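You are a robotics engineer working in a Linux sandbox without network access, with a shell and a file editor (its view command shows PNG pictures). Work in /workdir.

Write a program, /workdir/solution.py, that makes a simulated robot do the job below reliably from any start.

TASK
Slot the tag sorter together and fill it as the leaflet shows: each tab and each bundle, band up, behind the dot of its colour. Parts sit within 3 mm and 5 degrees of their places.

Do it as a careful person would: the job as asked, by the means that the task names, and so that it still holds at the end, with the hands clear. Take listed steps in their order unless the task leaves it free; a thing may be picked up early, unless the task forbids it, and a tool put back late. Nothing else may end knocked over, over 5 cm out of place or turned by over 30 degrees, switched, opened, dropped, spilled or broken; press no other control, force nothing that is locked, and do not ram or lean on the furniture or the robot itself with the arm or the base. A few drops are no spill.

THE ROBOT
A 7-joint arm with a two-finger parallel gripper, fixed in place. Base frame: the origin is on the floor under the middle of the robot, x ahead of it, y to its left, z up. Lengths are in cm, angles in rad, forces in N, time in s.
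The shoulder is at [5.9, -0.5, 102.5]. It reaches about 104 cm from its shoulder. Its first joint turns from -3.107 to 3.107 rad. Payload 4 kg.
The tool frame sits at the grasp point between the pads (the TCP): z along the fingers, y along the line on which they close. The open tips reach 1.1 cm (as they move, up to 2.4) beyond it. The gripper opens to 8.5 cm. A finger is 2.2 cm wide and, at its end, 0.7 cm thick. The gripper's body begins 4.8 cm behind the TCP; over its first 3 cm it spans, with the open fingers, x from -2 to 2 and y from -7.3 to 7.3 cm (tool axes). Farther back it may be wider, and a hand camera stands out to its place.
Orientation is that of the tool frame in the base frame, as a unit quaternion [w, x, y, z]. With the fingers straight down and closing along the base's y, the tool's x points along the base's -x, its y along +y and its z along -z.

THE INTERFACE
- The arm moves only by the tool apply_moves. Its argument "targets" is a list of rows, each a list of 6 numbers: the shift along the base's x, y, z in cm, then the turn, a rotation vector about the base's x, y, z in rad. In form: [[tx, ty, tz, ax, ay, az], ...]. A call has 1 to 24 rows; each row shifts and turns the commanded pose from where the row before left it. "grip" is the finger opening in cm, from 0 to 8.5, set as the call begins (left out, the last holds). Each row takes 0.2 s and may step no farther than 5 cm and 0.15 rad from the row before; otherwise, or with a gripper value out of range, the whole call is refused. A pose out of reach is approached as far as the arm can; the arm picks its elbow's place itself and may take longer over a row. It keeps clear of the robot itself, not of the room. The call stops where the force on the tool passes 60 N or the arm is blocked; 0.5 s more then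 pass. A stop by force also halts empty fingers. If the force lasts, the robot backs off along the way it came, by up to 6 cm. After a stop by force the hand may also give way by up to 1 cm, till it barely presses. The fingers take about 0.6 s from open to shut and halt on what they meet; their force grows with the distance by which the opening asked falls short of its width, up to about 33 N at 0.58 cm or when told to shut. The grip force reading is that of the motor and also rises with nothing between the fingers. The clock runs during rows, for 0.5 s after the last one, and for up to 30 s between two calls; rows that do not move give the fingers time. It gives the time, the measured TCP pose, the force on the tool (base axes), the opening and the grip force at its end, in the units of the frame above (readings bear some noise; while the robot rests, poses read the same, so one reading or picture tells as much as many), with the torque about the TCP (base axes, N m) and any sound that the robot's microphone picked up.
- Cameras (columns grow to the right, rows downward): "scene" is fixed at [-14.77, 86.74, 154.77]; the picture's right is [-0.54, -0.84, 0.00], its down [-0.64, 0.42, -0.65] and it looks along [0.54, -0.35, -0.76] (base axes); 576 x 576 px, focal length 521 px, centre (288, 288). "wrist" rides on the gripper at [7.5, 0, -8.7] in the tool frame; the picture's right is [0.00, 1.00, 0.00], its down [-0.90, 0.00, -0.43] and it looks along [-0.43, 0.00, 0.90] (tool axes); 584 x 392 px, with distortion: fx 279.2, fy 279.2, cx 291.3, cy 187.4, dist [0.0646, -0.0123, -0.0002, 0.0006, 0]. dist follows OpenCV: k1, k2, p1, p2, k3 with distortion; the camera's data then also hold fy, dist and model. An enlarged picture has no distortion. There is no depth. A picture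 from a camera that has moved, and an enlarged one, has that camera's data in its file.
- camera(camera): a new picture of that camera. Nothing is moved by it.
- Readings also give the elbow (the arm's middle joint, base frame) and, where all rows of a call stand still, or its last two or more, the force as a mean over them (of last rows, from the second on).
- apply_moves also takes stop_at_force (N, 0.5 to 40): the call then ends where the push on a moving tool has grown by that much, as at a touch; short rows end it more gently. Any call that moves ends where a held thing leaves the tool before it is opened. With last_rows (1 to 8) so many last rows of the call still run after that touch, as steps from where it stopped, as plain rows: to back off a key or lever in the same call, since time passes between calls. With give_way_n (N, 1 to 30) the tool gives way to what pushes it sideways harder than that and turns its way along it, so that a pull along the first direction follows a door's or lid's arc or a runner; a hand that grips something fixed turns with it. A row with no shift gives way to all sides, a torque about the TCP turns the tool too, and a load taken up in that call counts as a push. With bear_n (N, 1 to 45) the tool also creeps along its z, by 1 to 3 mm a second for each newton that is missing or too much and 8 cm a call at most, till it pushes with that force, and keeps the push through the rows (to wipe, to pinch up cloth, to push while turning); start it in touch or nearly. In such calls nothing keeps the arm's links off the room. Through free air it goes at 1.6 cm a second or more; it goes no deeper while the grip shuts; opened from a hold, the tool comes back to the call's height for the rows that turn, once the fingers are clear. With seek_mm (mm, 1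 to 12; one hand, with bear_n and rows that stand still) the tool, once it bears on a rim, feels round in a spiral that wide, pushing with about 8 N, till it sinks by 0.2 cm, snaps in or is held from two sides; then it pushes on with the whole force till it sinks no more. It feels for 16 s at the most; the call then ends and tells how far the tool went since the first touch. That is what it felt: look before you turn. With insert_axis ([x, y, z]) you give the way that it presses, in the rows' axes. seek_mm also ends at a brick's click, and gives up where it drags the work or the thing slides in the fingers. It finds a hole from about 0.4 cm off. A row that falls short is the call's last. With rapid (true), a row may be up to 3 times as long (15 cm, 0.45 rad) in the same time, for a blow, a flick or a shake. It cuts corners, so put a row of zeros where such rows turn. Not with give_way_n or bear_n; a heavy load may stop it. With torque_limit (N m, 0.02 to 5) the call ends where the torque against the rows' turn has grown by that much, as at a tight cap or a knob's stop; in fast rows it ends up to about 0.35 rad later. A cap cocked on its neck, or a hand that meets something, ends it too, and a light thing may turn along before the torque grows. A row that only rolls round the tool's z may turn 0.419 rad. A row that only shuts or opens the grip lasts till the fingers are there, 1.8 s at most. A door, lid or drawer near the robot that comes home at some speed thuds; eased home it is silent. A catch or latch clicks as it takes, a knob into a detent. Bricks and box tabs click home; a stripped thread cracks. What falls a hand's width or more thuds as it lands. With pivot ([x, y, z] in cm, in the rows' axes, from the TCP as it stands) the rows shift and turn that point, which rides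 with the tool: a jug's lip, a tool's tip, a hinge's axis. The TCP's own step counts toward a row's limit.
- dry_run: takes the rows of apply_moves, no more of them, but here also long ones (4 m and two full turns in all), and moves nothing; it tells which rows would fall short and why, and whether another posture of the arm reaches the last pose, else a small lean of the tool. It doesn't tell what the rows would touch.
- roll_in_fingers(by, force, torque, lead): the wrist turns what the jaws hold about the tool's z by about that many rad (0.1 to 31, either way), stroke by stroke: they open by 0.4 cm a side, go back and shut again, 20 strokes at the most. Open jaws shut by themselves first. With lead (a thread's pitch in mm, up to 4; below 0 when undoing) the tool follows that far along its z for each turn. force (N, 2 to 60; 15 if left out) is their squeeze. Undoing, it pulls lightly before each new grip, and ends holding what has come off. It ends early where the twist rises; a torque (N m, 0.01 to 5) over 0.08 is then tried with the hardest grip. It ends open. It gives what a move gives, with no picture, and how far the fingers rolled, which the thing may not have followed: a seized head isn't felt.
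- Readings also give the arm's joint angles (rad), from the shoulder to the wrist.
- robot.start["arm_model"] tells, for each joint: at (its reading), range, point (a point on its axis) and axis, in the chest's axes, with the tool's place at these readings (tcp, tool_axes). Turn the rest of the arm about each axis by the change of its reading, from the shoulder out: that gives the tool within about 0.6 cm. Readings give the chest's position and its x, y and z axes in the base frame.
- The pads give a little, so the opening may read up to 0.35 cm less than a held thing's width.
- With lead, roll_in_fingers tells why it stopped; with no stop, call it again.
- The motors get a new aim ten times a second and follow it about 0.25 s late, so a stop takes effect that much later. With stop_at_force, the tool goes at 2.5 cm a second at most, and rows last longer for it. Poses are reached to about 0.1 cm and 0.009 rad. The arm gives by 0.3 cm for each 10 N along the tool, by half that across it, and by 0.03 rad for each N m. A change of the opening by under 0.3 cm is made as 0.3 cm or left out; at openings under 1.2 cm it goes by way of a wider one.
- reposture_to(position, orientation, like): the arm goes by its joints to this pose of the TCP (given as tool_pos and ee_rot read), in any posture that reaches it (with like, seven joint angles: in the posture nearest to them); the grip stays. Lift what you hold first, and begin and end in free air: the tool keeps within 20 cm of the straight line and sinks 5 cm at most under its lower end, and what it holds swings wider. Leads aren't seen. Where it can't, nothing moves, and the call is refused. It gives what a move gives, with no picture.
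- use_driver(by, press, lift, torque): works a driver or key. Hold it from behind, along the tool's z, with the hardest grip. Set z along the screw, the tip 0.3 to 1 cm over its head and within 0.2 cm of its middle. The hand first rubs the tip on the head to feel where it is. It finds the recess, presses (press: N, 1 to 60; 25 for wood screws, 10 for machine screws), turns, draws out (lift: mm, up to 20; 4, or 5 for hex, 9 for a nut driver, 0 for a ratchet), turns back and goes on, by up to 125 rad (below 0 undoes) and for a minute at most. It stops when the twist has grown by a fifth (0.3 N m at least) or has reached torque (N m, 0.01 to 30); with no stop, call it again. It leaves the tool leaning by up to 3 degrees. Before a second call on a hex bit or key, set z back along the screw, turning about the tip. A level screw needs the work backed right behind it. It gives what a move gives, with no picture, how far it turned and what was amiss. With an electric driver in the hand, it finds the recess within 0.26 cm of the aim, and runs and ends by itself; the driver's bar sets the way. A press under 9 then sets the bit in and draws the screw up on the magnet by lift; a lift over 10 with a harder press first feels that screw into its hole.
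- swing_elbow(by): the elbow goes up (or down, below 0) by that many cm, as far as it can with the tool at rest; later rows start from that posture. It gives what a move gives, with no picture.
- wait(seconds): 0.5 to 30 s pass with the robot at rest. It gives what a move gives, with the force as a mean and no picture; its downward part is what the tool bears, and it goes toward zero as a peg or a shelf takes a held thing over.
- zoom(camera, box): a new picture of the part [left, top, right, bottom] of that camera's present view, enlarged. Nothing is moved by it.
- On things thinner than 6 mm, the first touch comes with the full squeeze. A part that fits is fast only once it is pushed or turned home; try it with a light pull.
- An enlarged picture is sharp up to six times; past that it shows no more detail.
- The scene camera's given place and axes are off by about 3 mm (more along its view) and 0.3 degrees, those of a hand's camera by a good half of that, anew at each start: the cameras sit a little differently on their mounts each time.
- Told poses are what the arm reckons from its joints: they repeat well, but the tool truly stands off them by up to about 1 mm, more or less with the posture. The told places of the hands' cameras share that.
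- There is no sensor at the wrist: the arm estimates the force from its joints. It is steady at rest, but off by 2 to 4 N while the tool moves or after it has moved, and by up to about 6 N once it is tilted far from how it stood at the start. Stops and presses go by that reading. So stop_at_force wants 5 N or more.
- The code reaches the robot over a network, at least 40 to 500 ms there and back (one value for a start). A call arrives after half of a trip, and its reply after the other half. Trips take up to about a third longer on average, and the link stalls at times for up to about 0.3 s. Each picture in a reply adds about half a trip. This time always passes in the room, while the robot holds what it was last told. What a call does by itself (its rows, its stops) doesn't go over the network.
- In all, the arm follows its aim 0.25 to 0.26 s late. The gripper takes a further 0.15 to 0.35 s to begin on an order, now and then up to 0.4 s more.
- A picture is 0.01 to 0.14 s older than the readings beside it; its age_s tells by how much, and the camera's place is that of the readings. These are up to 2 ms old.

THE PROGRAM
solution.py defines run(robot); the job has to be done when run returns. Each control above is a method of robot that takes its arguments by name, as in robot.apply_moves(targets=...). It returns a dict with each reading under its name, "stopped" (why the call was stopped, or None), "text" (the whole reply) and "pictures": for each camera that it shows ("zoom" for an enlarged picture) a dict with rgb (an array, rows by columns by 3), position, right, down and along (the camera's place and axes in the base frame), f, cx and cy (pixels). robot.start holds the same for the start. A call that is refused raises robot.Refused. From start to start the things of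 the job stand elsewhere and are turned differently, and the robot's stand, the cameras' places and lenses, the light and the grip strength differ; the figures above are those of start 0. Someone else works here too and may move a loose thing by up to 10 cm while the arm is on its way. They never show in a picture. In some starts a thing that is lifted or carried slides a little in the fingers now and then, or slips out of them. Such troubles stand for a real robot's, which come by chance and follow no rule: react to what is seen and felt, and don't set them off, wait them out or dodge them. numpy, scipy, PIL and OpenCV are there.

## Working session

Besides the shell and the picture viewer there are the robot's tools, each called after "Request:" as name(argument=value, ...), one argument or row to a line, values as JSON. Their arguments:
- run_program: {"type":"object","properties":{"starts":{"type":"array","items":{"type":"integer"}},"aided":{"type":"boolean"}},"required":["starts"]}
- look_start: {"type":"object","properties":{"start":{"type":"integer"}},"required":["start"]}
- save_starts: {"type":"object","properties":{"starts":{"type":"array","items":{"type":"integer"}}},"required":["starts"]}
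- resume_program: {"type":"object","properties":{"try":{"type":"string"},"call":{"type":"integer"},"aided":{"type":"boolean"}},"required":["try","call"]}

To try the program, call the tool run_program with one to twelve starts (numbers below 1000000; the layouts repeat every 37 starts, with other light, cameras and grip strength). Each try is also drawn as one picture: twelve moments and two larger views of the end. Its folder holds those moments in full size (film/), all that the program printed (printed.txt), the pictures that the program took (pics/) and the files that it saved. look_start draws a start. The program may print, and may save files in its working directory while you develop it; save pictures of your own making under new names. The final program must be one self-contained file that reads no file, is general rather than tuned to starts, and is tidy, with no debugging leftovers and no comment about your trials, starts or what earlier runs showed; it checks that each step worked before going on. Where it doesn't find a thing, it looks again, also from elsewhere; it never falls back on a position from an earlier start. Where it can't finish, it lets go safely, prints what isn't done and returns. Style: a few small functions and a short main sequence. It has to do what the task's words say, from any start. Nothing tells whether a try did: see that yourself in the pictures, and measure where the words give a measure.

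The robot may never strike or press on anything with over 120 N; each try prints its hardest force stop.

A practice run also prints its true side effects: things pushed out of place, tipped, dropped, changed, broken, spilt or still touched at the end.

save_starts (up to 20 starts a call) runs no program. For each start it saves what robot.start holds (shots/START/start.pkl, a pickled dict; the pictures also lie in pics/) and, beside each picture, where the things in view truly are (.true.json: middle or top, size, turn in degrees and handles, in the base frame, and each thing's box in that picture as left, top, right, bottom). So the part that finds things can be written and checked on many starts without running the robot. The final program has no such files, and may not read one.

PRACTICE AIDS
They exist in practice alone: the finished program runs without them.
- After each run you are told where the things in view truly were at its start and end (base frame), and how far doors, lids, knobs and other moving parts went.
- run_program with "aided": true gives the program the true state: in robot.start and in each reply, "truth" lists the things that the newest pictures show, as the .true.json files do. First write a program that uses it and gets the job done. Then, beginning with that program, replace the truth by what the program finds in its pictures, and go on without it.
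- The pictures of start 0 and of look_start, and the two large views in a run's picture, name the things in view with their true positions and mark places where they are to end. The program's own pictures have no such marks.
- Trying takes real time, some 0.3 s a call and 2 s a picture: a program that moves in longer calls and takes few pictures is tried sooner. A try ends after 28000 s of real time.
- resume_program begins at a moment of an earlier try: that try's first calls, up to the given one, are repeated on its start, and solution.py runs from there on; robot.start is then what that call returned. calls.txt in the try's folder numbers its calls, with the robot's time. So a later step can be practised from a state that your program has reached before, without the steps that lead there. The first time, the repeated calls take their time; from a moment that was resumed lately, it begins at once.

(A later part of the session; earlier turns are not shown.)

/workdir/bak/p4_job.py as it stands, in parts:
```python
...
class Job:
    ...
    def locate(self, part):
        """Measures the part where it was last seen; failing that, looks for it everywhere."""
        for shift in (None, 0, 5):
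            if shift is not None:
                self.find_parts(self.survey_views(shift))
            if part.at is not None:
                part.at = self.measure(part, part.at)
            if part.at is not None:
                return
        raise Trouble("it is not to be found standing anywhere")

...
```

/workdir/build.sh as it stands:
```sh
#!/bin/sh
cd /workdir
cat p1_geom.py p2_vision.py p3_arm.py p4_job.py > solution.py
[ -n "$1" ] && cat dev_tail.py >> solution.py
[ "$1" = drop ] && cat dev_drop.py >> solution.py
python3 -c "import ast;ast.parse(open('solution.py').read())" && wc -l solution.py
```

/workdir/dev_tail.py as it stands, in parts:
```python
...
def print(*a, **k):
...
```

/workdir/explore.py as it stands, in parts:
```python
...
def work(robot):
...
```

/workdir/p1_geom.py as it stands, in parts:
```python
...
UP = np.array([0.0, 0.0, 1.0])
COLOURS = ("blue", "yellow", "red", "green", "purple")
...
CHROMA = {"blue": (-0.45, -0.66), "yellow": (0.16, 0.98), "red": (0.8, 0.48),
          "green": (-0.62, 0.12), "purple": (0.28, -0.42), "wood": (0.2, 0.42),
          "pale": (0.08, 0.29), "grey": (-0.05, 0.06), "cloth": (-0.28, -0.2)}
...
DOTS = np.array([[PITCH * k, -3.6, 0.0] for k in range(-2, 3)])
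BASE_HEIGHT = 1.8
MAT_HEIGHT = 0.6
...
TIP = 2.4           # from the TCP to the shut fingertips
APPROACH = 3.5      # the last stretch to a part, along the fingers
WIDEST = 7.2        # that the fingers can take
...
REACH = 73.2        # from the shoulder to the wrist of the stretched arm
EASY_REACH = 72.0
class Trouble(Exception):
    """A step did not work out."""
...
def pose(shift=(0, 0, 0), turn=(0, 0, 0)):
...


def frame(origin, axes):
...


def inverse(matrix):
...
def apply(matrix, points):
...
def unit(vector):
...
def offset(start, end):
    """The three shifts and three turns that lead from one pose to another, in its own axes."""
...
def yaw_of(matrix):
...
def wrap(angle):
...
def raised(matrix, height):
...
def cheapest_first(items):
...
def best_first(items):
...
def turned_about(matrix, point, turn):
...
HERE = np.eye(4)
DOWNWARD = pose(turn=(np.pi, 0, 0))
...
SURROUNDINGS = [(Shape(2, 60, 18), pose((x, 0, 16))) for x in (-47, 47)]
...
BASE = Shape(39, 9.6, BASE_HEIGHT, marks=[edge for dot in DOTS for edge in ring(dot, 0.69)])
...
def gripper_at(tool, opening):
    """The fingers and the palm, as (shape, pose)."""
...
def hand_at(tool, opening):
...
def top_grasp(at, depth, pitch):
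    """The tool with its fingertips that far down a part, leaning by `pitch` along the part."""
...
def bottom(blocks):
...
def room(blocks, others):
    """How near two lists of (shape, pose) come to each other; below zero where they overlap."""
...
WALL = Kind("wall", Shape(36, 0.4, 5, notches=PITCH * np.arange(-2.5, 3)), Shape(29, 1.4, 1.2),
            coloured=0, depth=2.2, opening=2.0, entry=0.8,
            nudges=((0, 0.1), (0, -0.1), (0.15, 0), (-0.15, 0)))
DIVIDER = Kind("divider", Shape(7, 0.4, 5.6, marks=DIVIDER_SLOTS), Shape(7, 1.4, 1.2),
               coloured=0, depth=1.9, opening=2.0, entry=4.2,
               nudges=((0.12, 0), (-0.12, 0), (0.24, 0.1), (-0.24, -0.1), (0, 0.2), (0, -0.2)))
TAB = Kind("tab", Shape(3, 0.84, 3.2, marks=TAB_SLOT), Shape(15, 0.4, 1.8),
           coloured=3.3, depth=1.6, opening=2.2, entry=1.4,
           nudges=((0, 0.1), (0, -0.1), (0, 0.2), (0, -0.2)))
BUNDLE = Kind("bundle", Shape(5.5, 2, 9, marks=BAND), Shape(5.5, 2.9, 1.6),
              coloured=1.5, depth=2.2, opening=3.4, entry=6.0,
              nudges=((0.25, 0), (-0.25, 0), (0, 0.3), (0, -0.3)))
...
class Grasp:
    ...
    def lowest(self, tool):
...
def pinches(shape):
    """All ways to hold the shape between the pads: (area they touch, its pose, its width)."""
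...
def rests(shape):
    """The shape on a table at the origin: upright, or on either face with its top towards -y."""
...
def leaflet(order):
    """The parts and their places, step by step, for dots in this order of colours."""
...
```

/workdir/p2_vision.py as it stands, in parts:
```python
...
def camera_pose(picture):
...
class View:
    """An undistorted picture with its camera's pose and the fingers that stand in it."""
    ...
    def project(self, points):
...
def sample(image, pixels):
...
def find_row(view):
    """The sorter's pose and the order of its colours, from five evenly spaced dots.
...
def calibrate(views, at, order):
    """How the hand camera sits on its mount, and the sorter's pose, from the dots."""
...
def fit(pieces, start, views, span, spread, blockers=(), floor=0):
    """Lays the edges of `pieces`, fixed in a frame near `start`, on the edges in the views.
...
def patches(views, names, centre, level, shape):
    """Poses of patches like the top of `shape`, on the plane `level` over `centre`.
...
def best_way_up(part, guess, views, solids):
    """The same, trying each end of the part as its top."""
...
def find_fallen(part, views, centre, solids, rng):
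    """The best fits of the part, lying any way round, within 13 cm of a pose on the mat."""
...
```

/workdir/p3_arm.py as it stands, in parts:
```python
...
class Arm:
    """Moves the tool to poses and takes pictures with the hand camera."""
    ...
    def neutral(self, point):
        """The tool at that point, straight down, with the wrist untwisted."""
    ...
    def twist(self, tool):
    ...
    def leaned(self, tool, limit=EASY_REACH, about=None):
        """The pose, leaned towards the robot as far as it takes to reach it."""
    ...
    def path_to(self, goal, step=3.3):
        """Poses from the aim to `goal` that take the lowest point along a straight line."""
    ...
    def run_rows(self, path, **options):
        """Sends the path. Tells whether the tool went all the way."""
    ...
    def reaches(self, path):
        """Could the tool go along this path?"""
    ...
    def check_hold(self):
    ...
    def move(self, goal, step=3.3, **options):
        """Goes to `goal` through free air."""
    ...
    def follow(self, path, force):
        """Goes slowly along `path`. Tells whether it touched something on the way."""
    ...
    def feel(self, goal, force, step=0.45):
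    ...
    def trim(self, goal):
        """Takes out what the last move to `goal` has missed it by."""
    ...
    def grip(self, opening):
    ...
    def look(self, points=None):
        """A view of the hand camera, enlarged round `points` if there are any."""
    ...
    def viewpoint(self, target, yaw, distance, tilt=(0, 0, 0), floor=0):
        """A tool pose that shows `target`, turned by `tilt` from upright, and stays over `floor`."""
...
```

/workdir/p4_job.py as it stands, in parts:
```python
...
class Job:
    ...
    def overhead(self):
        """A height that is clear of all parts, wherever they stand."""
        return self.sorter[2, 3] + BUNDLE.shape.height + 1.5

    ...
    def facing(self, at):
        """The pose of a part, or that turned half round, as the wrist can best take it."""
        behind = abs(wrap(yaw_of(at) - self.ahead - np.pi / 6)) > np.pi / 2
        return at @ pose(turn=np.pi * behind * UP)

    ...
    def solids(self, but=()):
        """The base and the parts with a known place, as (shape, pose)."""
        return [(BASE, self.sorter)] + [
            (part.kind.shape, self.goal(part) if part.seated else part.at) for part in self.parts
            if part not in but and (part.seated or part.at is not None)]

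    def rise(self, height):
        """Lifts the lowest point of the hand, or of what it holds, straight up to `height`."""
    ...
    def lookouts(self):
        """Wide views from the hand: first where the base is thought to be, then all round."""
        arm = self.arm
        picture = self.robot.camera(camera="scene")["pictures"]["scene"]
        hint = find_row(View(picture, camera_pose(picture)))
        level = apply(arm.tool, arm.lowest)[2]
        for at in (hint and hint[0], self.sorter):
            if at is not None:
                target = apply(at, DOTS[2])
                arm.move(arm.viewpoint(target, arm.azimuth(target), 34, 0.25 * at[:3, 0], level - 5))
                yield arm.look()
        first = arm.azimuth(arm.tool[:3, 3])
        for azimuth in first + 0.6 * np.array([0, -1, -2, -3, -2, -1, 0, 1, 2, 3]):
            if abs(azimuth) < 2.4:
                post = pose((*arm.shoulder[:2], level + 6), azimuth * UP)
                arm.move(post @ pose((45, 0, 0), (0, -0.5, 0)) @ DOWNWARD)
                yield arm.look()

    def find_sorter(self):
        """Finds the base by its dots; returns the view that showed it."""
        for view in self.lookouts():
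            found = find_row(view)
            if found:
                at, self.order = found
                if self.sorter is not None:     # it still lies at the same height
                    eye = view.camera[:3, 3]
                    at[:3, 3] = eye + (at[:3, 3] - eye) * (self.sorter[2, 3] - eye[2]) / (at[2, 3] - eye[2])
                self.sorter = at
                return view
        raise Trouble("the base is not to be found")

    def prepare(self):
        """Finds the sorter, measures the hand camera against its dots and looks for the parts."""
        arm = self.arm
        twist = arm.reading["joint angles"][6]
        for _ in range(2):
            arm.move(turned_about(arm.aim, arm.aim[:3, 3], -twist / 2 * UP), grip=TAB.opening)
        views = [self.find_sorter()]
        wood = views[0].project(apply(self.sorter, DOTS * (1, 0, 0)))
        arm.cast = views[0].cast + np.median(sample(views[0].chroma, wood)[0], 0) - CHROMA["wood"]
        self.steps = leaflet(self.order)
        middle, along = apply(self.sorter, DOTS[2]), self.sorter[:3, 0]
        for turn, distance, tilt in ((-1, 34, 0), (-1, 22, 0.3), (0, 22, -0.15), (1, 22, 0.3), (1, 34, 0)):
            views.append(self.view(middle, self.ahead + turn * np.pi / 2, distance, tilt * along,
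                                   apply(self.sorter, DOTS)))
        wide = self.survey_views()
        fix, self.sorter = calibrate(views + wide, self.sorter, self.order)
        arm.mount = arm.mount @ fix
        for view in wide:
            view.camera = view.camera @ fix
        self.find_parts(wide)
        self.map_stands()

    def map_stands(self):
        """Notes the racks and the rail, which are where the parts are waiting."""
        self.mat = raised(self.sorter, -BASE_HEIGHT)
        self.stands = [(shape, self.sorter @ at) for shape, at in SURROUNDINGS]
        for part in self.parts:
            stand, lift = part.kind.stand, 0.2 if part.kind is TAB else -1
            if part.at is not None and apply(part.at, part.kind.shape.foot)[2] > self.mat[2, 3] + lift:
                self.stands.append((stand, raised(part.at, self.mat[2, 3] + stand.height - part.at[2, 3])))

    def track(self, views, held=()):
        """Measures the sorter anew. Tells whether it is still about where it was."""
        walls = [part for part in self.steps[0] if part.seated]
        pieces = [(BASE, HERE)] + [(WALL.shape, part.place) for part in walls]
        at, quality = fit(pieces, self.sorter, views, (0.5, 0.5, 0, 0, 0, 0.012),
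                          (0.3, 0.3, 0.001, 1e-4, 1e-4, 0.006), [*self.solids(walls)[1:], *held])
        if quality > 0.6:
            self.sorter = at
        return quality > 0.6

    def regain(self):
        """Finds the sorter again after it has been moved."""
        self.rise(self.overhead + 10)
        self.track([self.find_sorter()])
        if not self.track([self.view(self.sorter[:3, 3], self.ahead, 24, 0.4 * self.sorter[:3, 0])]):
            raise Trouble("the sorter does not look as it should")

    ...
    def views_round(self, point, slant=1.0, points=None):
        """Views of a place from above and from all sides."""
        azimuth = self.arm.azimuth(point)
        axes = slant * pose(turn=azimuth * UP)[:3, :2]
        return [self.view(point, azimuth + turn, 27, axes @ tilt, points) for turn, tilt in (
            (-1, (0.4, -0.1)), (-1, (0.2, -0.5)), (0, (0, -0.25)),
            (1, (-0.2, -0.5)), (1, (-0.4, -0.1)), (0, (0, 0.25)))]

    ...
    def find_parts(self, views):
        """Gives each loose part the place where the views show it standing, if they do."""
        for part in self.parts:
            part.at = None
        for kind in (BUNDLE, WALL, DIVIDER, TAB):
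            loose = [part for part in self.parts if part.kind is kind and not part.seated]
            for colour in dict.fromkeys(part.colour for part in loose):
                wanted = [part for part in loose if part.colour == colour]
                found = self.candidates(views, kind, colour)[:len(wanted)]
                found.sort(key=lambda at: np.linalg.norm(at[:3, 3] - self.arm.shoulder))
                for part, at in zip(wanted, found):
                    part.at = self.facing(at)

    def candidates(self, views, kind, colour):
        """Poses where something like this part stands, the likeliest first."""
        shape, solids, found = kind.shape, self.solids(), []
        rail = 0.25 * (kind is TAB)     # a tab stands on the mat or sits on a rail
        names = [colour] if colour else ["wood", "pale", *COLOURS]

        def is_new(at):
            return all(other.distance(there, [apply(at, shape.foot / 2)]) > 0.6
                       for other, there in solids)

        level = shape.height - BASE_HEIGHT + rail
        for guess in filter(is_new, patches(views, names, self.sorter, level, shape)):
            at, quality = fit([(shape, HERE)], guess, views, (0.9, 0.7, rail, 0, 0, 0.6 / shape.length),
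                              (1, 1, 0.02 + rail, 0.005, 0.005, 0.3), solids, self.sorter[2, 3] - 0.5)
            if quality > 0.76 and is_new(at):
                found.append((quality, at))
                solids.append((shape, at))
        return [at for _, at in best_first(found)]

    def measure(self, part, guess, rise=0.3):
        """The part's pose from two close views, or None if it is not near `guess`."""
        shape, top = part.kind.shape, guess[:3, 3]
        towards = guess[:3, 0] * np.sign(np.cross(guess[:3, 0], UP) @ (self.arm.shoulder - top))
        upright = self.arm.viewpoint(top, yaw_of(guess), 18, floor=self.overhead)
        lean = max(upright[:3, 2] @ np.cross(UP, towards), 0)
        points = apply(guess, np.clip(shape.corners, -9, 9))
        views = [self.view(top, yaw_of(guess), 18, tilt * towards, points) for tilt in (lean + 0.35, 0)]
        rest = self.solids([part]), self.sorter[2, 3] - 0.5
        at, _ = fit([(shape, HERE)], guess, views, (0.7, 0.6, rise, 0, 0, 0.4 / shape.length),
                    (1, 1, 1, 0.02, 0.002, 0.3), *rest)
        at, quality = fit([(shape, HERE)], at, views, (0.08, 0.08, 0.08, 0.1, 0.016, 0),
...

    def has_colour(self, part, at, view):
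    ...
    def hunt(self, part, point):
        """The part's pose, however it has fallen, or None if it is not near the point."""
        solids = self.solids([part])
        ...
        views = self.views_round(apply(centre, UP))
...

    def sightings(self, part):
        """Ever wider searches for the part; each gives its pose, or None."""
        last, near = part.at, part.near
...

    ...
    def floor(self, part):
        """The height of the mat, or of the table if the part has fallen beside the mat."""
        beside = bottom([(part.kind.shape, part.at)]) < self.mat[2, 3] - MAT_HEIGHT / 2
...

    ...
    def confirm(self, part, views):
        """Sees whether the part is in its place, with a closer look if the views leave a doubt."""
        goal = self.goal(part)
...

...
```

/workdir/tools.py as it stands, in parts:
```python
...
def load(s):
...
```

```bash
cd /workdir && mkdir -p bak2 && cp p*.py dev_*.py build.sh tmp/e1.py bak2/
cat > p4_scene.py <<'E'


# --------------------------------------------------------------- the scene

class Scene:
    """Where the sorter and its parts are, and the ways to find that out."""

    def __init__(self, robot):
        self.robot, self.arm = robot, Arm(robot)
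        self.sorter, self.order, self.steps = None, None, []
        self.mat = None     # the mat's top, under the base as it was first seen
        self.stands = []    # racks, rail and surroundings, as (shape, pose)
        self.rng = np.random.default_rng(0)

    @property
    def parts(self):
        return [part for step in self.steps for part in step]

    @property
    def overhead(self):
        """A height that is clear of all parts, wherever they stand."""
        return self.sorter[2, 3] + BUNDLE.shape.height + 1.5

    @property
    def ahead(self):
        return self.arm.azimuth(self.sorter[:3, 3])

    def facing(self, at):
        """The pose of a part, or that turned half round, as the wrist can best take it."""
        behind = abs(wrap(yaw_of(at) - self.ahead - np.pi / 6)) > np.pi / 2
        return at @ pose(turn=np.pi * behind * UP)

    def goal(self, part):
        return self.facing(self.sorter @ part.place)

    def solids(self, but=()):
        """The base and the parts with a known place, as (shape, pose)."""
        return [(BASE, self.sorter)] + [
            (part.kind.shape, self.goal(part) if part.seated else part.at) for part in self.parts
            if part not in but and (part.seated or part.at is not None)]

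    def floor(self, part):
        """The height of the mat, or of the table if the part has fallen beside the mat."""
        beside = bottom([part.body]) < self.mat[2, 3] - MAT_HEIGHT / 2
        return self.mat[2, 3] - MAT_HEIGHT * beside

    def view(self, target, yaw, distance, tilt=(0, 0, 0), points=None):
        """Takes the hand camera over all that stands about, and looks at `target`."""
        arm = self.arm
        floor = self.overhead + (6 if arm.load else 0)
        arm.rise(floor)
        arm.unwind(self.sorter[:3, 3])
        goal = arm.viewpoint(target, yaw, distance, tilt, floor)
        arm.run_rows(arm.path_to(goal))     # a view from short of it will do as well
        arm.check_hold()
        return arm.look(points)

    # -- finding the sorter

    def lookouts(self):
        """Wide views from the hand: first where the base is thought to be, then all round."""
        arm = self.arm
        picture = self.robot.camera(camera="scene")["pictures"]["scene"]
        hint = find_row(View(picture, camera_pose(picture)))
        level = apply(arm.tool, arm.lowest)[2]
        for at in (hint and hint[0], self.sorter):
            if at is not None:
                target, tilt = apply(at, DOTS[2]), 0.25 * at[:3, 0]
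                arm.move(arm.viewpoint(target, arm.azimuth(target), 34, tilt, level - 5))
                yield arm.look()
        first = arm.azimuth(arm.tool[:3, 3])
        for azimuth in first + 0.6 * np.array([0, -1, -2, -3, -2, -1, 0, 1, 2, 3]):
            if abs(azimuth) < 2.4:
                post = pose((*arm.shoulder[:2], level + 6), azimuth * UP)
                arm.move(post @ pose((OUTSTRETCHED, 0, 0), (0, -0.5, 0)) @ DOWNWARD)
                yield arm.look()

    def find_sorter(self):
        """Finds the base by its dots; returns the view that showed it."""
        for view in self.lookouts():
            found = find_row(view)
            if found:
                at, self.order = found
                if self.sorter is not None:     # it still lies at the same height
                    ray = at[:3, 3] - view.camera[:3, 3]
                    at[:3, 3] += ray * (self.sorter - at)[2, 3] / ray[2]
                self.sorter = at
                return view
        raise Trouble("the base is not to be found")

    def survey(self):
        """Finds the sorter, measures the hand camera against its dots and looks for the parts."""
        arm = self.arm
        self.sorter = None
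        arm.untwist()
        views = [self.find_sorter()]
        wood = views[0].project(apply(self.sorter, DOTS * (1, 0, 0)))
        arm.cast = views[0].cast + np.median(sample(views[0].chroma, wood)[0], 0) - CHROMA["wood"]
        dots, along = apply(self.sorter, DOTS), self.sorter[:3, 0]
        views += [self.view(dots[2], self.ahead + turn * np.pi / 2, distance, tilt * along, dots)
                  for turn, distance, tilt in
                  ((-1, 34, 0), (-1, 22, 0.3), (0, 22, -0.15), (1, 22, 0.3), (1, 34, 0))]
        wide = self.wide_views()
        fix, self.sorter = calibrate(views + wide, self.sorter, self.order)
        arm.mount = arm.mount @ fix
        for view in wide:
            view.camera = view.camera @ fix
        self.steps = leaflet(self.order)
        self.find_parts(wide)
        self.map_stands()

    def map_stands(self):
        """Notes the racks and the rail, which are where the parts are waiting."""
        self.mat = raised(self.sorter, -BASE_HEIGHT)
        self.stands = [(shape, self.sorter @ at) for shape, at in SURROUNDINGS]
        for part in (part for part in self.parts if part.at is not None):
            top, stand = part.at[2, 3] - self.mat[2, 3], part.kind.stand
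            if part.kind is not TAB or top > TAB.shape.height + 0.2:
                self.stands.append((stand, raised(part.at, stand.height - top)))

    def track(self, views, held=()):
        """Measures the sorter anew. Tells whether it is still about where it was."""
        walls = [part for part in self.steps[0] if part.seated]
        pieces = [(BASE, HERE)] + [(WALL.shape, part.place) for part in walls]
        at, quality = fit(pieces, self.sorter, views, (0.5, 0.5, 0, 0, 0, 0.012),
                          (0.3, 0.3, 0.001, 1e-4, 1e-4, 0.006), [*self.solids(walls)[1:], *held])
        if quality > 0.6:
            self.sorter = at
        return quality > 0.6

    def regain(self):
        """Finds the sorter again after it has been moved."""
        self.arm.rise(self.overhead + 10)
        self.track([self.find_sorter()])
        close = self.view(self.sorter[:3, 3], self.ahead, 24, 0.4 * self.sorter[:3, 0])
        if not self.track([close]):
            raise Trouble("the sorter does not look as it should")

    # -- finding the parts

    def views_round(self, point, slant=1.0, points=None):
        """Views of a place from above and from all sides."""
        azimuth = self.arm.azimuth(point)
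        axes = slant * pose(turn=azimuth * UP)[:3, :2]
        return [self.view(point, azimuth + turn, 27, axes @ tilt, points) for turn, tilt in (
            (-1, (0.4, -0.1)), (-1, (0.2, -0.5)), (0, (0, -0.25)),
            (1, (-0.2, -0.5)), (1, (-0.4, -0.1)), (0, (0, 0.25)))]

    def wide_views(self, shift=0):
        """Views of all the mat, before and behind the sorter."""
        places = [(x, -5) for x in (-35, -12, 12, 35)] + [(x, 7) for x in (30, 10, -10, -30)]
        return [self.view(apply(self.sorter, (x, y + np.sign(y) * shift, 0)), self.ahead,
                          32 + shift, -y / 32 * self.sorter[:3, 0]) for x, y in places]

    def find_parts(self, views):
        """Gives each loose part the place where the views show it standing, if they do."""
        for part in self.parts:
            part.at = None
        for kind in (BUNDLE, WALL, DIVIDER, TAB):
            loose = [part for part in self.parts if part.kind is kind and not part.seated]
            for colour in dict.fromkeys(part.colour for part in loose):
                wanted = [part for part in loose if part.colour == colour]
                found = self.candidates(views, kind, colour)[:len(wanted)]
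                found.sort(key=lambda at: np.linalg.norm(at[:3, 3] - self.arm.shoulder))
                for part, at in zip(wanted, found):
                    part.at = self.facing(at)

    def candidates(self, views, kind, colour):
        """Poses where something like this part stands, the likeliest first."""
        shape, solids, found = kind.shape, self.solids(), []
        rail = 0.25 * (kind is TAB)     # a tab stands on the mat or sits on a rail
        names = [colour] if colour else ["wood", "pale", *COLOURS]
        span = (0.9, 0.7, rail, 0, 0, 0.6 / shape.length)
        spread = (1, 1, 0.02 + rail, 0.005, 0.005, 0.3)

        def is_new(at):
            return is_clear(apply(at, shape.middle), solids, 0.6)

        level = shape.height - BASE_HEIGHT + rail
        for guess in filter(is_new, patches(views, names, self.sorter, level, shape)):
            at, quality = fit([(shape, HERE)], guess, views, span, spread, solids,
                              self.sorter[2, 3] - 0.5)
            if quality > 0.76 and is_new(at):
                found.append((quality, at))
                solids.append((shape, at))
        return [at for _, at in best_first(found)]

    def measure(self, part, guess, rise=0.3):
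        """The part's pose from two close views, or None if it is not near `guess`."""
        shape, top, yaw = part.kind.shape, guess[:3, 3], yaw_of(guess)
        towards = guess[:3, 0] * np.sign(np.cross(guess[:3, 0], UP) @ (self.arm.shoulder - top))
        upright = self.arm.viewpoint(top, yaw, 18, floor=self.overhead)
        lean = max(upright[:3, 2] @ np.cross(UP, towards), 0)
        points = apply(guess, np.clip(shape.corners, -9, 9))
        views = [self.view(top, yaw, 18, tilt * towards, points) for tilt in (lean + 0.35, 0)]
        rest = self.solids([part]), self.sorter[2, 3] - 0.5
        at, _ = fit([(shape, HERE)], guess, views, (0.7, 0.6, rise, 0, 0, 0.4 / shape.length),
                    (1, 1, 1, 0.02, 0.002, 0.3), *rest)
        at, quality = fit([(shape, HERE)], at, views, (0.08, 0.08, 0.08, 0.1, 0.016, 0),
                          (0.2, 0.2, 0.2, 0.06, shape.length / 4000, 0.05), *rest)
        return at if quality > 0.68 and has_colour(part, at, views[-1]) else None

    def hunt(self, part, point):
        """The part's pose, however it has fallen, or None if it is not near the point."""
        solids = self.solids([part])
        centre = self.mat @ pose(apply(inverse(self.mat), point) * (1, 1, 0))
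        views = self.views_round(apply(centre, UP))
        for quality, at in find_fallen(part, views, centre, solids, self.rng):
            corners = apply(at, part.kind.shape.corners)
            if quality > (0.7 if part.colour else 0.79) and is_clear(corners.mean(0), solids, 0.15):
                views += self.views_round(corners.mean(0), 1.5, corners)
                quality, at = best_way_up(part, at, views, solids)
                return self.facing(at) if quality > 0.68 else None
        return None

    def sightings(self, part):
        """Ever wider searches for the part; each gives its pose, or None."""
        last, near = part.at, part.near
        if near is not None:
            yield self.hunt(part, near)
        if last is not None:
            yield self.measure(part, last)
            near = last[:3, 3] if near is None else near
            yield self.hunt(part, last[:3, 3])
        for shift in (0, 5):
            views = self.wide_views(shift)
            if not self.track(views):
                self.regain()
            self.find_parts(views)
            if part.at is not None:
                yield self.measure(part, part.at)
        places = apply(self.mat, list(itertools.product(range(-36, 37, 18), (-7, 11), [0])))
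        for place in sorted(places, key=lambda p: 0 if near is None else np.linalg.norm(p - near)):
            yield self.hunt(part, place)

    def locate(self, part):
        part.at = next((at for at in self.sightings(part) if at is not None), None)
        if part.at is None:
            raise Trouble("it is not to be found")
        part.seated = self.sits(part, part.at)
        if part.near is not None or not is_upright(part.at):
            part.near = part.middle

    # -- checking

    def sits(self, part, at):
        middle = pose(part.kind.shape.middle)
        error = offset(self.goal(part) @ middle, at @ middle)
        return np.linalg.norm(error[:3]) < 0.25 and np.linalg.norm(error[3:]) < 0.07

    def confirm(self, part, views):
        """Sees whether the part is in its place, with a closer look if the views leave a doubt."""
        goal, half_way = self.goal(part), part.kind.entry / 2
        at, quality = fit([(part.kind.shape, HERE)], goal, views, (0.3, 0.3, 0, 0, 0, 0),
                          (0.3, 0.3, 0.02, 0.01, 0.005, 0.03), self.solids([part]))
        if quality < 0.7 or np.linalg.norm(offset(goal, at)[:3]) > 0.18:
            at = self.measure(part, goal)
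            if at is None:
                at = self.measure(part, raised(goal, half_way), half_way + 0.3)
        part.at, part.seated = at, at is not None and self.sits(part, at)

    def inspect(self, part):
        yaw, tilt = yaw_of(self.goal(part)), 0.4 * self.sorter[:3, 0]
        views = [self.view(self.goal(part)[:3, 3] - 2 * UP, yaw, 20, tilt)]
        if not self.track(views, [(part.kind.shape, self.goal(part))]):
            self.regain()
        self.confirm(part, views)

    def inspect_all(self):
        views = [self.view(apply(self.sorter, (x, 0, 4)), self.ahead, 26, tilt * self.sorter[:3, 0])
                 for x, tilt in ((-11, 0.45), (0, 0.45), (11, 0.45), (11, 0), (0, 0), (-11, 0))]
        if not self.track(views):
            self.regain()
        for part in self.parts:
            self.confirm(part, views)
E
cat > p5_plan.py <<'E'


# ---------------------------------------------------------------- planning

def clearance(scene, part, tool, grasp):
    """How near the hand, open at `tool` and then shutting, comes to anything."""
    axis = apply(tool, np.outer((0, -12, -24), UP))
    others = [(shape, at) for shape, at in scene.solids([part]) + scene.stands
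              if shape.distance(at, axis) < 14]
    gap = room(hand_at(tool, grasp.opening), [*others, part.body])
    if gap > 0 and others:
        gap = min(gap, room(gripper_at(tool, grasp.width), others) + 0.2)
    return gap


def way_to(scene, tool):
    """Poses that lead from high over `tool` down to it, at last along the fingers."""
    arm, before = scene.arm, tool @ pose(-APPROACH * UP)
    high = raised(before, scene.overhead + 9 - before[2, 3])
    return [arm.leaned(arm.neutral(high[:3, 3])), arm.leaned(high), before, tool]


def top_grasps(scene, part):
    """Grasps of the part's top that are in reach, as (cost, pose to tip it to, grasp)."""
    kind, shape = part.kind, part.kind.shape
    foot = apply(part.at, shape.foot + 0.6 * UP)
    lean = np.degrees(np.arcsin(part.at[2, 1]))
    rolls = np.arange(-6, 6.5, 0.5) if abs(lean) < 8 else [lean]
    entry = raised(scene.goal(part), kind.entry + 0.6)
    styles = ((0, kind.depth, kind.opening), (8, kind.depth, shape.thickness + 0.9),
              (16, 0.7 * kind.depth, shape.thickness + 0.9))
    for roll, pitch, (price, depth, opening) in itertools.product(rolls, range(-28, 29, 2), styles):
        tipped = turned_about(part.at, foot, np.radians(roll - lean) * part.at[:3, 0])
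        tool = top_grasp(HERE, depth, np.radians(pitch))
        stretch = max(scene.arm.stretch(at @ tool) for at in (tipped @ pose(2 * UP), entry))
        cost = (price + 3 * abs(roll) + 0.15 * abs(pitch) + 4 * max(stretch - EASY_REACH, 0)
                + 100 * max(stretch - REACH + 0.1, 0))
        if stretch < REACH + 0.3:
            yield cost, tipped, Grasp(inverse(tool), shape.thickness, opening)


def plan_grasp(scene, part):
    """The pose to tip the part to and the grasp to seat it with; None if it must be stood up."""
    if part.at[2, 2] < 0.6:
        return None
    floor = scene.floor(part)
    for _, tipped, grasp in cheapest_first(top_grasps(scene, part)):
        tool = tipped @ inverse(grasp.hold)
        if grasp.lowest(tool) > floor + 0.3 and clearance(scene, part, tool, grasp) > 0.15:
            return (tipped, grasp) if is_upright(part.at) or scene.arm.reaches([tool]) else None
    return None


def regrasps(scene, part, at):
    """Ways to take the part, turning it to `at`, and put it down better: (cost, grasp, rest)."""
    arm, shape, floor = scene.arm, part.kind.shape, scene.floor(part)
    for area, hold, width in pinches(shape):
        tool = at @ inverse(hold)
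        across = 2 * np.abs(apply(inverse(tool) @ part.at, shape.corners)[:, 1]).max()
        grasp = Grasp(hold, width, across + 1, across - width)
        if (tool[2, 2] > -0.3 or across > WIDEST or arm.stretch(tool) > REACH - 0.5
                or grasp.lowest(tool) < floor - 0.1):
            continue
        cost = (2 * (1 + tool[2, 2]) ** 2 + 0.2 * arm.twist(tool) - min(area, 2) ** 0.5
                + 0.1 * np.linalg.norm(apply(hold, shape.middle) - UP) + scene.rng.uniform(0, 0.2))
        for rest in rests(shape):
            down = scene.mat @ rest @ inverse(hold)
            gap, lying = grasp.lowest(down) - scene.mat[2, 3], 1 - rest[2, 2]
            if down[2, 2] < -0.2 and gap > 0.6 - 1.6 * lying:
                price = 2 * (1 + down[2, 2]) ** 2 + 3 * lying
                yield cost + price, grasp, raised(rest, max(0.4 - gap, 0.4 * lying))


def next_grasp(scene, part, at):
    """About where the hand will be when it takes the part from `at`, as (tool, opening)."""
    if at[2, 2] < 0.5:
        tips = pose(at[:3, 3] - at[:3, 2], np.arctan2(*-at[1::-1, 2]) * UP)
        return top_grasp(tips, 0, -0.8), part.kind.shape.length + 1
    tools = [top_grasp(scene.facing(at), part.kind.depth, pitch) for pitch in (0, 0.4, -0.4)]
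    return min(tools, key=lambda tool: max(scene.arm.stretch(tool), 71)), part.kind.opening


def spots(scene, rest):
    """Where a part may stand behind the sorter, or lie across a rack, as (pose, margin)."""
    if rest[2, 2] < 0.5:
        return [(frame(at[:3, 3], scene.mat[:3, :3]) @ rest, 0.3)
                for shape, at in scene.stands if shape is DIVIDER.stand]
    return [(scene.mat @ pose((x, y, 0), k * np.pi / 12 * UP) @ rest, 1.5)
            for x, y, k in itertools.product(range(-30, 31, 6), (8, 11, 14), range(24))]


def free_spot(scene, part, grasp, rest):
    """The handiest spot where there is room to put the part down and to take it again."""
    arm, solids, found = scene.arm, scene.solids([part]), []
    for at, margin in spots(scene, rest):
        tool, (after, opening) = at @ inverse(grasp.hold), next_grasp(scene, part, at)
        if max(arm.stretch(tool), arm.stretch(after)) < EASY_REACH:
            cost = arm.twist(tool) + arm.twist(after) + scene.rng.uniform(0, 0.3)
            found.append((cost, at, margin, tool, after, opening))
    roomy = ((at, tool) for _, at, margin, tool, after, opening in cheapest_first(found)
             if room([(part.kind.shape, at), *hand_at(tool, grasp.opening)],
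                     solids + scene.stands) > margin and room(hand_at(after, opening), solids) > 1)
    return next((at for at, tool in itertools.islice(roomy, 8)
                 if arm.reaches(way_to(scene, tool))), None)


def plan_regrasp(scene, part):
    """The pose that gripping turns the part to, the grasp, and the pose to put it down in."""
    for skew, margin in ((0, 0.22), (0.3, 0.1), (-0.3, 0.1), (0.6, 0.1), (-0.6, 0.1)):
        at, tried = turned_about(part.at, part.middle, skew * UP), set()
        for _, grasp, rest in cheapest_first(regrasps(scene, part, at)):
            tool, way = at @ inverse(grasp.hold), np.r_[grasp.hold[:3, :3], rest[:3, :3]].tobytes()
            if way not in tried and clearance(scene, part, tool, grasp) > margin:
                tried.add(way)
                if scene.arm.reaches(way_to(scene, tool)):
                    spot = free_spot(scene, part, grasp, rest)
                    if spot is not None:
                        return at, grasp, spot
    return None


def slides(scene, part, others):
    """Shifts that would take a fallen part into more open ground, as (cost, shift)."""
    for k, length in itertools.product(range(16), (3, 6)):
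        shift = length * (scene.mat @ pose(turn=k * np.pi / 8 * UP))[:3, 0]
        gaps = [room([(part.kind.shape, pose(shift * share) @ part.at)], others)
                for share in (0.25, 0.5, 0.75, 1)]
        x, y, _ = apply(inverse(scene.mat), part.middle + shift)
        if min(gaps) > -0.15 and abs(x) < 36 and -9.5 < y < 16:
            yield scene.rng.uniform(0, 0.6) - min(gaps[-1], 2.5) - length / 10, shift


def plan_push(scene, part):
    """Where to put the shut fingers beside a fallen part, and where to push it to."""
    arm, others = scene.arm, scene.solids([part]) + scene.stands
    corners = apply(part.at, part.kind.shape.corners)
    shifts = [shift for _, shift in cheapest_first(slides(scene, part, others))]
    levels = np.arange(scene.floor(part) + 0.2, part.middle[2] + 1, 0.3)
    for side, shift, turn, level in itertools.product(
            (0, 1.5, -1.5, 3, -3), shifts, (0, np.pi / 2, np.pi / 4, -np.pi / 4), levels):
        along = unit(shift)
        behind = ((part.middle - corners) @ along).max() + 1.7
        start = part.middle - behind * along + side * np.cross(UP, along)
        way = [arm.leaned(arm.neutral(tips) @ pose(-TIP * UP, turn * UP))
               for tips in np.linspace(start, start + shift + along, 6)]
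        way = [raised(tool, level - bottom(gripper_at(tool, 0))) for tool in way]
        if (room(hand_at(way[0], 0), [part.body]) > 0.2
                and any(room(gripper_at(tool, 0), [part.body]) < -0.1 for tool in way[:4])
                and all(room(hand_at(tool, 0), others) > 0.1 for tool in way)):
            return way[0], way[-1]
    raise Trouble("the fingers cannot get at it")
E
cat > p6_job.py <<'E'


# ---------------------------------------------------------------- handling

def take(scene, part, at, grasp):
    """Grips the part, which that tips to the pose `at`, and lifts it a little."""
    arm, tool = scene.arm, at @ inverse(grasp.hold)
    before = tool @ pose(-APPROACH * UP)
    hover = raised(before, max(scene.overhead - bottom(hand_at(before, grasp.opening)), 0))
    arm.move(arm.leaned(hover), grip=grasp.opening)
    arm.move(before)
    if arm.feel(tool, 10) and offset(arm.tool, tool)[2] > 0.7:
        raise Trouble("the fingers met something on their way round it")
    arm.grip(0)
    if not -0.25 < arm.reading["grip_width"] - grasp.width < 0.25 + grasp.slack:
        raise Trouble("the fingers did not close on its faces")
    x, _, z, _, pitch, _ = offset(tool, arm.tool)
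    arm.load, arm.width = part.kind.shape, grasp.width
    arm.hold = inverse(pose((x, 0, z), (0, pitch, 0))) @ grasp.hold
    arm.move(pose(2 * (at[:3, 2] if is_upright(at) else UP)) @ tool, step=0.6)


def carry(scene, part, goal):
    """Takes the held part to above `goal`, higher than all that stands along the way."""
    arm, shape = scene.arm, part.kind.shape
    way = np.linspace(apply(arm.tool, arm.lowest), goal[:3, 3], 30) * (1, 1, 0)
    height = 2 + max(at[2, 3] for other, at in scene.solids([part])
                     if other.distance(at, way + at[2, 3] * UP) < shape.length / 2 + 3)
    arm.rise(height)
    above = raised(goal, height + shape.height - goal[2, 3])
    arm.move(arm.leaned(above @ inverse(arm.hold)))


def see_hold(arm, view, taken, loose):
    """Measures how the part sits in the fingers, as it may have slid since it was taken."""
    at, quality = fit([(arm.load, HERE)], arm.tool @ taken @ pose(-0.7 * UP), [view],
                      (0.25, 0.1, 1.2, 0, 0.03 * loose, 0),
                      (0.08, 0.1, 1.0, 0.004, 0.004 + 0.02 * loose, 0.006))
    if quality > 0.6:
        arm.hold = inverse(arm.tool) @ at


def line_up(scene, part, taken, nudge, loose):
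    """Brings the held part to just over its seat and looks at both; returns the seat."""
    arm, entry = scene.arm, part.kind.entry
    for _ in range(3):
        arm.feel(raised(scene.goal(part), entry + 1.6) @ inverse(arm.hold), 8)
        view = arm.look()
        see_hold(arm, view, taken, loose)
        if scene.track([view], [(arm.load, arm.tool @ arm.hold)]):
            seat = scene.goal(part) @ pose((*nudge, 0))
            over = raised(seat, entry + 0.5 + 0.5 * loose) @ inverse(arm.hold)
            arm.feel(over, 8)
            arm.trim(arm.leaned(over, REACH))
            return seat
        scene.regain()
        carry(scene, part, scene.goal(part))
    raise Trouble("its seat does not look as it should")


def push_home(arm, seat, sway):
    """Lowers the held part into `seat`, rubbing it lengthwise by `sway` if an end rides up.

    Tells whether it went all the way.
    """
    for rub, slack in ((False, 0.15), (True, 0.3)):
        if rub:
            pressed = raised(arm.tool @ arm.hold, -0.5)
            arm.follow([pressed @ pose((x, 0, 0)) @ inverse(arm.hold)
                        for x in sway * np.sin(np.arange(17) * np.pi / 8)], 30)
        arm.feel(raised(seat, -0.8) @ inverse(arm.hold), 12, step=0.35)
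        if (arm.tool @ arm.hold)[2, 3] < seat[2, 3] + slack:
            return True
    return False


def insert(scene, part):
    """Seats the held part, shifting it a little after each jam."""
    taken = scene.arm.hold
    for attempt, nudge in enumerate([(0, 0), (0, 0), *part.kind.nudges]):
        seat = line_up(scene, part, taken, nudge, loose=attempt > 0)
        if push_home(scene.arm, seat, sway=0.45 if attempt else 0.25):
            return
    raise Trouble("it jams in its seat")


def let_go(arm, part, opening):
    """Opens the fingers and draws them back."""
    if arm.load:
        part.at, arm.load = arm.tool @ arm.hold, None
    arm.grip(opening)
    arm.move(arm.leaned(arm.aim @ pose(-APPROACH * UP), REACH), step=1.2)


def stand_up(scene, part, at, grasp, spot):
    """Takes the part and puts it down at `spot`."""
    arm, there = scene.arm, way_to(scene, at @ inverse(grasp.hold))
    arm.move(there[1])
    take(scene, part, at, grasp)
    tool = spot @ inverse(arm.hold)
    onward = way_to(scene, tool)
    for goal in (there[1], there[0], *onward[:2], raised(tool, 1.5)):
        arm.move(goal)
    for height in (0.6, -0.15):
        arm.feel(raised(tool, height), 7, step=0.25)
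    let_go(arm, part, grasp.opening)
    for goal in onward[1::-1]:
        arm.move(goal)


def push_aside(scene, part, start, end):
    """Pushes a fallen part along the mat with the shut fingers."""
    arm = scene.arm
    arm.move(way_to(scene, start)[1], grip=0)
    arm.move(raised(start, 3))
    arm.feel(raised(start, -0.3), 7, step=0.25)
    height = (arm.tool - start)[2, 3] + 0.2
    arm.move(raised(start, height))
    arm.feel(raised(end, height), 15)
    part.at = pose((arm.tool - start)[:3, 3] * (0.8, 0.8, 0)) @ part.at
    arm.rise(scene.overhead)
    arm.grip(part.kind.opening)


# ----------------------------------------------------------------- the job

def fit_in(scene, part, tipped, grasp):
    take(scene, part, tipped, grasp)
    carry(scene, part, scene.goal(part))
    insert(scene, part)
    let_go(scene.arm, part, part.kind.opening)
    part.near = None
    scene.inspect(part)


def free(scene, part):
    """One move towards having a fallen or hemmed-in part upright in the open."""
    scene.arm.move(way_to(scene, scene.arm.neutral(part.at[:3, 3]))[0])
    plan = None if part.stuck else plan_regrasp(scene, part)
    part.stuck = plan is not None
    if plan:
        stand_up(scene, part, *plan)
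    elif is_upright(part.at):
        raise Trouble("it is hemmed in")
    else:
        push_aside(scene, part, *plan_push(scene, part))
    part.near, part.stuck = part.middle, False


def recover(scene, part, source):
    """After a mishap: puts back what the hand still holds, and notes where to look for it."""
    arm = scene.arm
    if arm.load:
        with suppress(Trouble):     # wherever it ends up, it is looked for next
            carry(scene, part, source)
            arm.feel(raised(source, -0.5) @ inverse(arm.hold), 10)
    back = source[:3, 3] - arm.tool[:3, 3]
    near = arm.tool[:3, 3] + back * min(0.5, 6 / np.linalg.norm(back))
    arm.set_down()
    let_go(arm, part, np.clip(arm.reading["grip_width"] + 1, part.kind.opening, FULLY_OPEN))
    part.at, part.near = source, near
    arm.rise(scene.overhead + 6)
    arm.move(arm.leaned(arm.neutral(arm.aim[:3, 3])))


def install(scene, part):
    """One try at getting the part to its place, or if it has fallen, on to its foot."""
    scene.locate(part)
    if part.seated:
        return
    scene.arm.unwind(scene.sorter[:3, 3])
    source = part.at
    try:
        plan = plan_grasp(scene, part)
        if plan:
            fit_in(scene, part, *plan)
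        else:
            free(scene, part)
    except Trouble as trouble:
        print(f"{part}: {trouble}")
        recover(scene, part, source)
        scene.locate(part)


def urgency(scene, part):
    """First what lies on the base, then free parts, then fallen ones, last hemmed-in ones."""
    if part.at is None:
        return 4, 0
    distance = np.linalg.norm(part.at[:3, 3] - scene.arm.shoulder)
    if room([part.body], [(BASE, raised(scene.sorter, height)) for height in (0, 2, 4)]) < 0.2:
        return 0, distance
    if not is_upright(part.at):
        return 2, distance
    fingers = gripper_at(*next_grasp(scene, part, part.at))[:4]
    return 1 if room(fingers, scene.solids([part])) > 0.3 else 3, distance


def do_step(scene, step):
    """Seats all parts of one step of the leaflet; one that keeps failing waits for the others."""
    tries = dict.fromkeys(step, 0)
    while not all(part.seated for part in step):
        part = min((part for part in step if not part.seated),
                   key=lambda part: (tries[part] // 3, *urgency(scene, part)))
        tries[part] += 1
        if tries[part] > TRIES:
            raise Trouble(f"gave up on the {part}")
        install(scene, part)


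def withdraw(scene):
    """Leaves the hand empty and open, well above the work."""
    with suppress(Trouble, scene.robot.Refused):
        scene.arm.set_down()
        scene.arm.grip(BUNDLE.opening)
        if scene.sorter is not None:
            scene.arm.rise(scene.overhead + 8)


def build(scene):
    """Goes through the leaflet once and checks the result. Tells whether all is in place."""
    if not scene.steps:
        scene.survey()
    for step in scene.steps:
        do_step(scene, step)
    scene.inspect_all()
    return all(part.seated for part in scene.parts)


def run(robot):
    scene = Scene(robot)
    for _ in range(ROUNDS):
        try:
            if build(scene):
                print("The sorter is built and filled.")
                return
        except (Trouble, robot.Refused) as trouble:
            print(f"Stopped: {trouble}")
        finally:
            withdraw(scene)
    missing = [str(part) for part in scene.parts if not part.seated]
    print(f"Not in place: {', '.join(missing)}" if missing else "The job is not done.")
E
rm p4_job.py
```

```text
(no output)
```

```bash
cd /workdir && python3 - <<'E'
import pickle,numpy as np
X=pickle.load(open('tmp/q.pkl','rb'))
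X=[x for x in X if not any(k in x[0] for k in ('020_start28','022_start27','022_start31','022_start33','020_start25'))]
for lo in np.arange(.3,.9,.1):
    Y=[x for x in X if lo<=x[4]<lo+.1]
    if Y: q=np.array([x[3] for x in Y]); print('%.1f'%lo,len(Y),'j6',np.percentile(q[:,5],[0,10,50]).round(2),'|j5|',np.percentile(abs(q[:,4]),[50,90,100]).round(2),set(x[5].split('/')[-1] for x in Y))
E
```

```text
0.3 493 j6 [0.24 0.39 0.63] |j5| [0.47 1.22 1.48] {'hunt', 'measure', 'line_up', 'stand_up', 'inspect', 'survey_views', 'inspect_all', 'prepare'}
0.4 518 j6 [0.1  0.2  0.52] |j5| [0.97 1.46 1.57] {'hunt', 'measure', 'stand_up', 'inspect', 'inspect_all'}
0.5 63 j6 [-0.22 -0.05  0.62] |j5| [1.55 1.61 1.65] {'hunt', 'stand_up'}
0.6 58 j6 [-0.4  -0.3   0.53] |j5| [1.67 1.99 2.14] {'hunt'}
0.7 325 j6 [-0.42 -0.21  0.58] |j5| [1.86 1.98 2.12] {'hunt', 'stand_up'}
```

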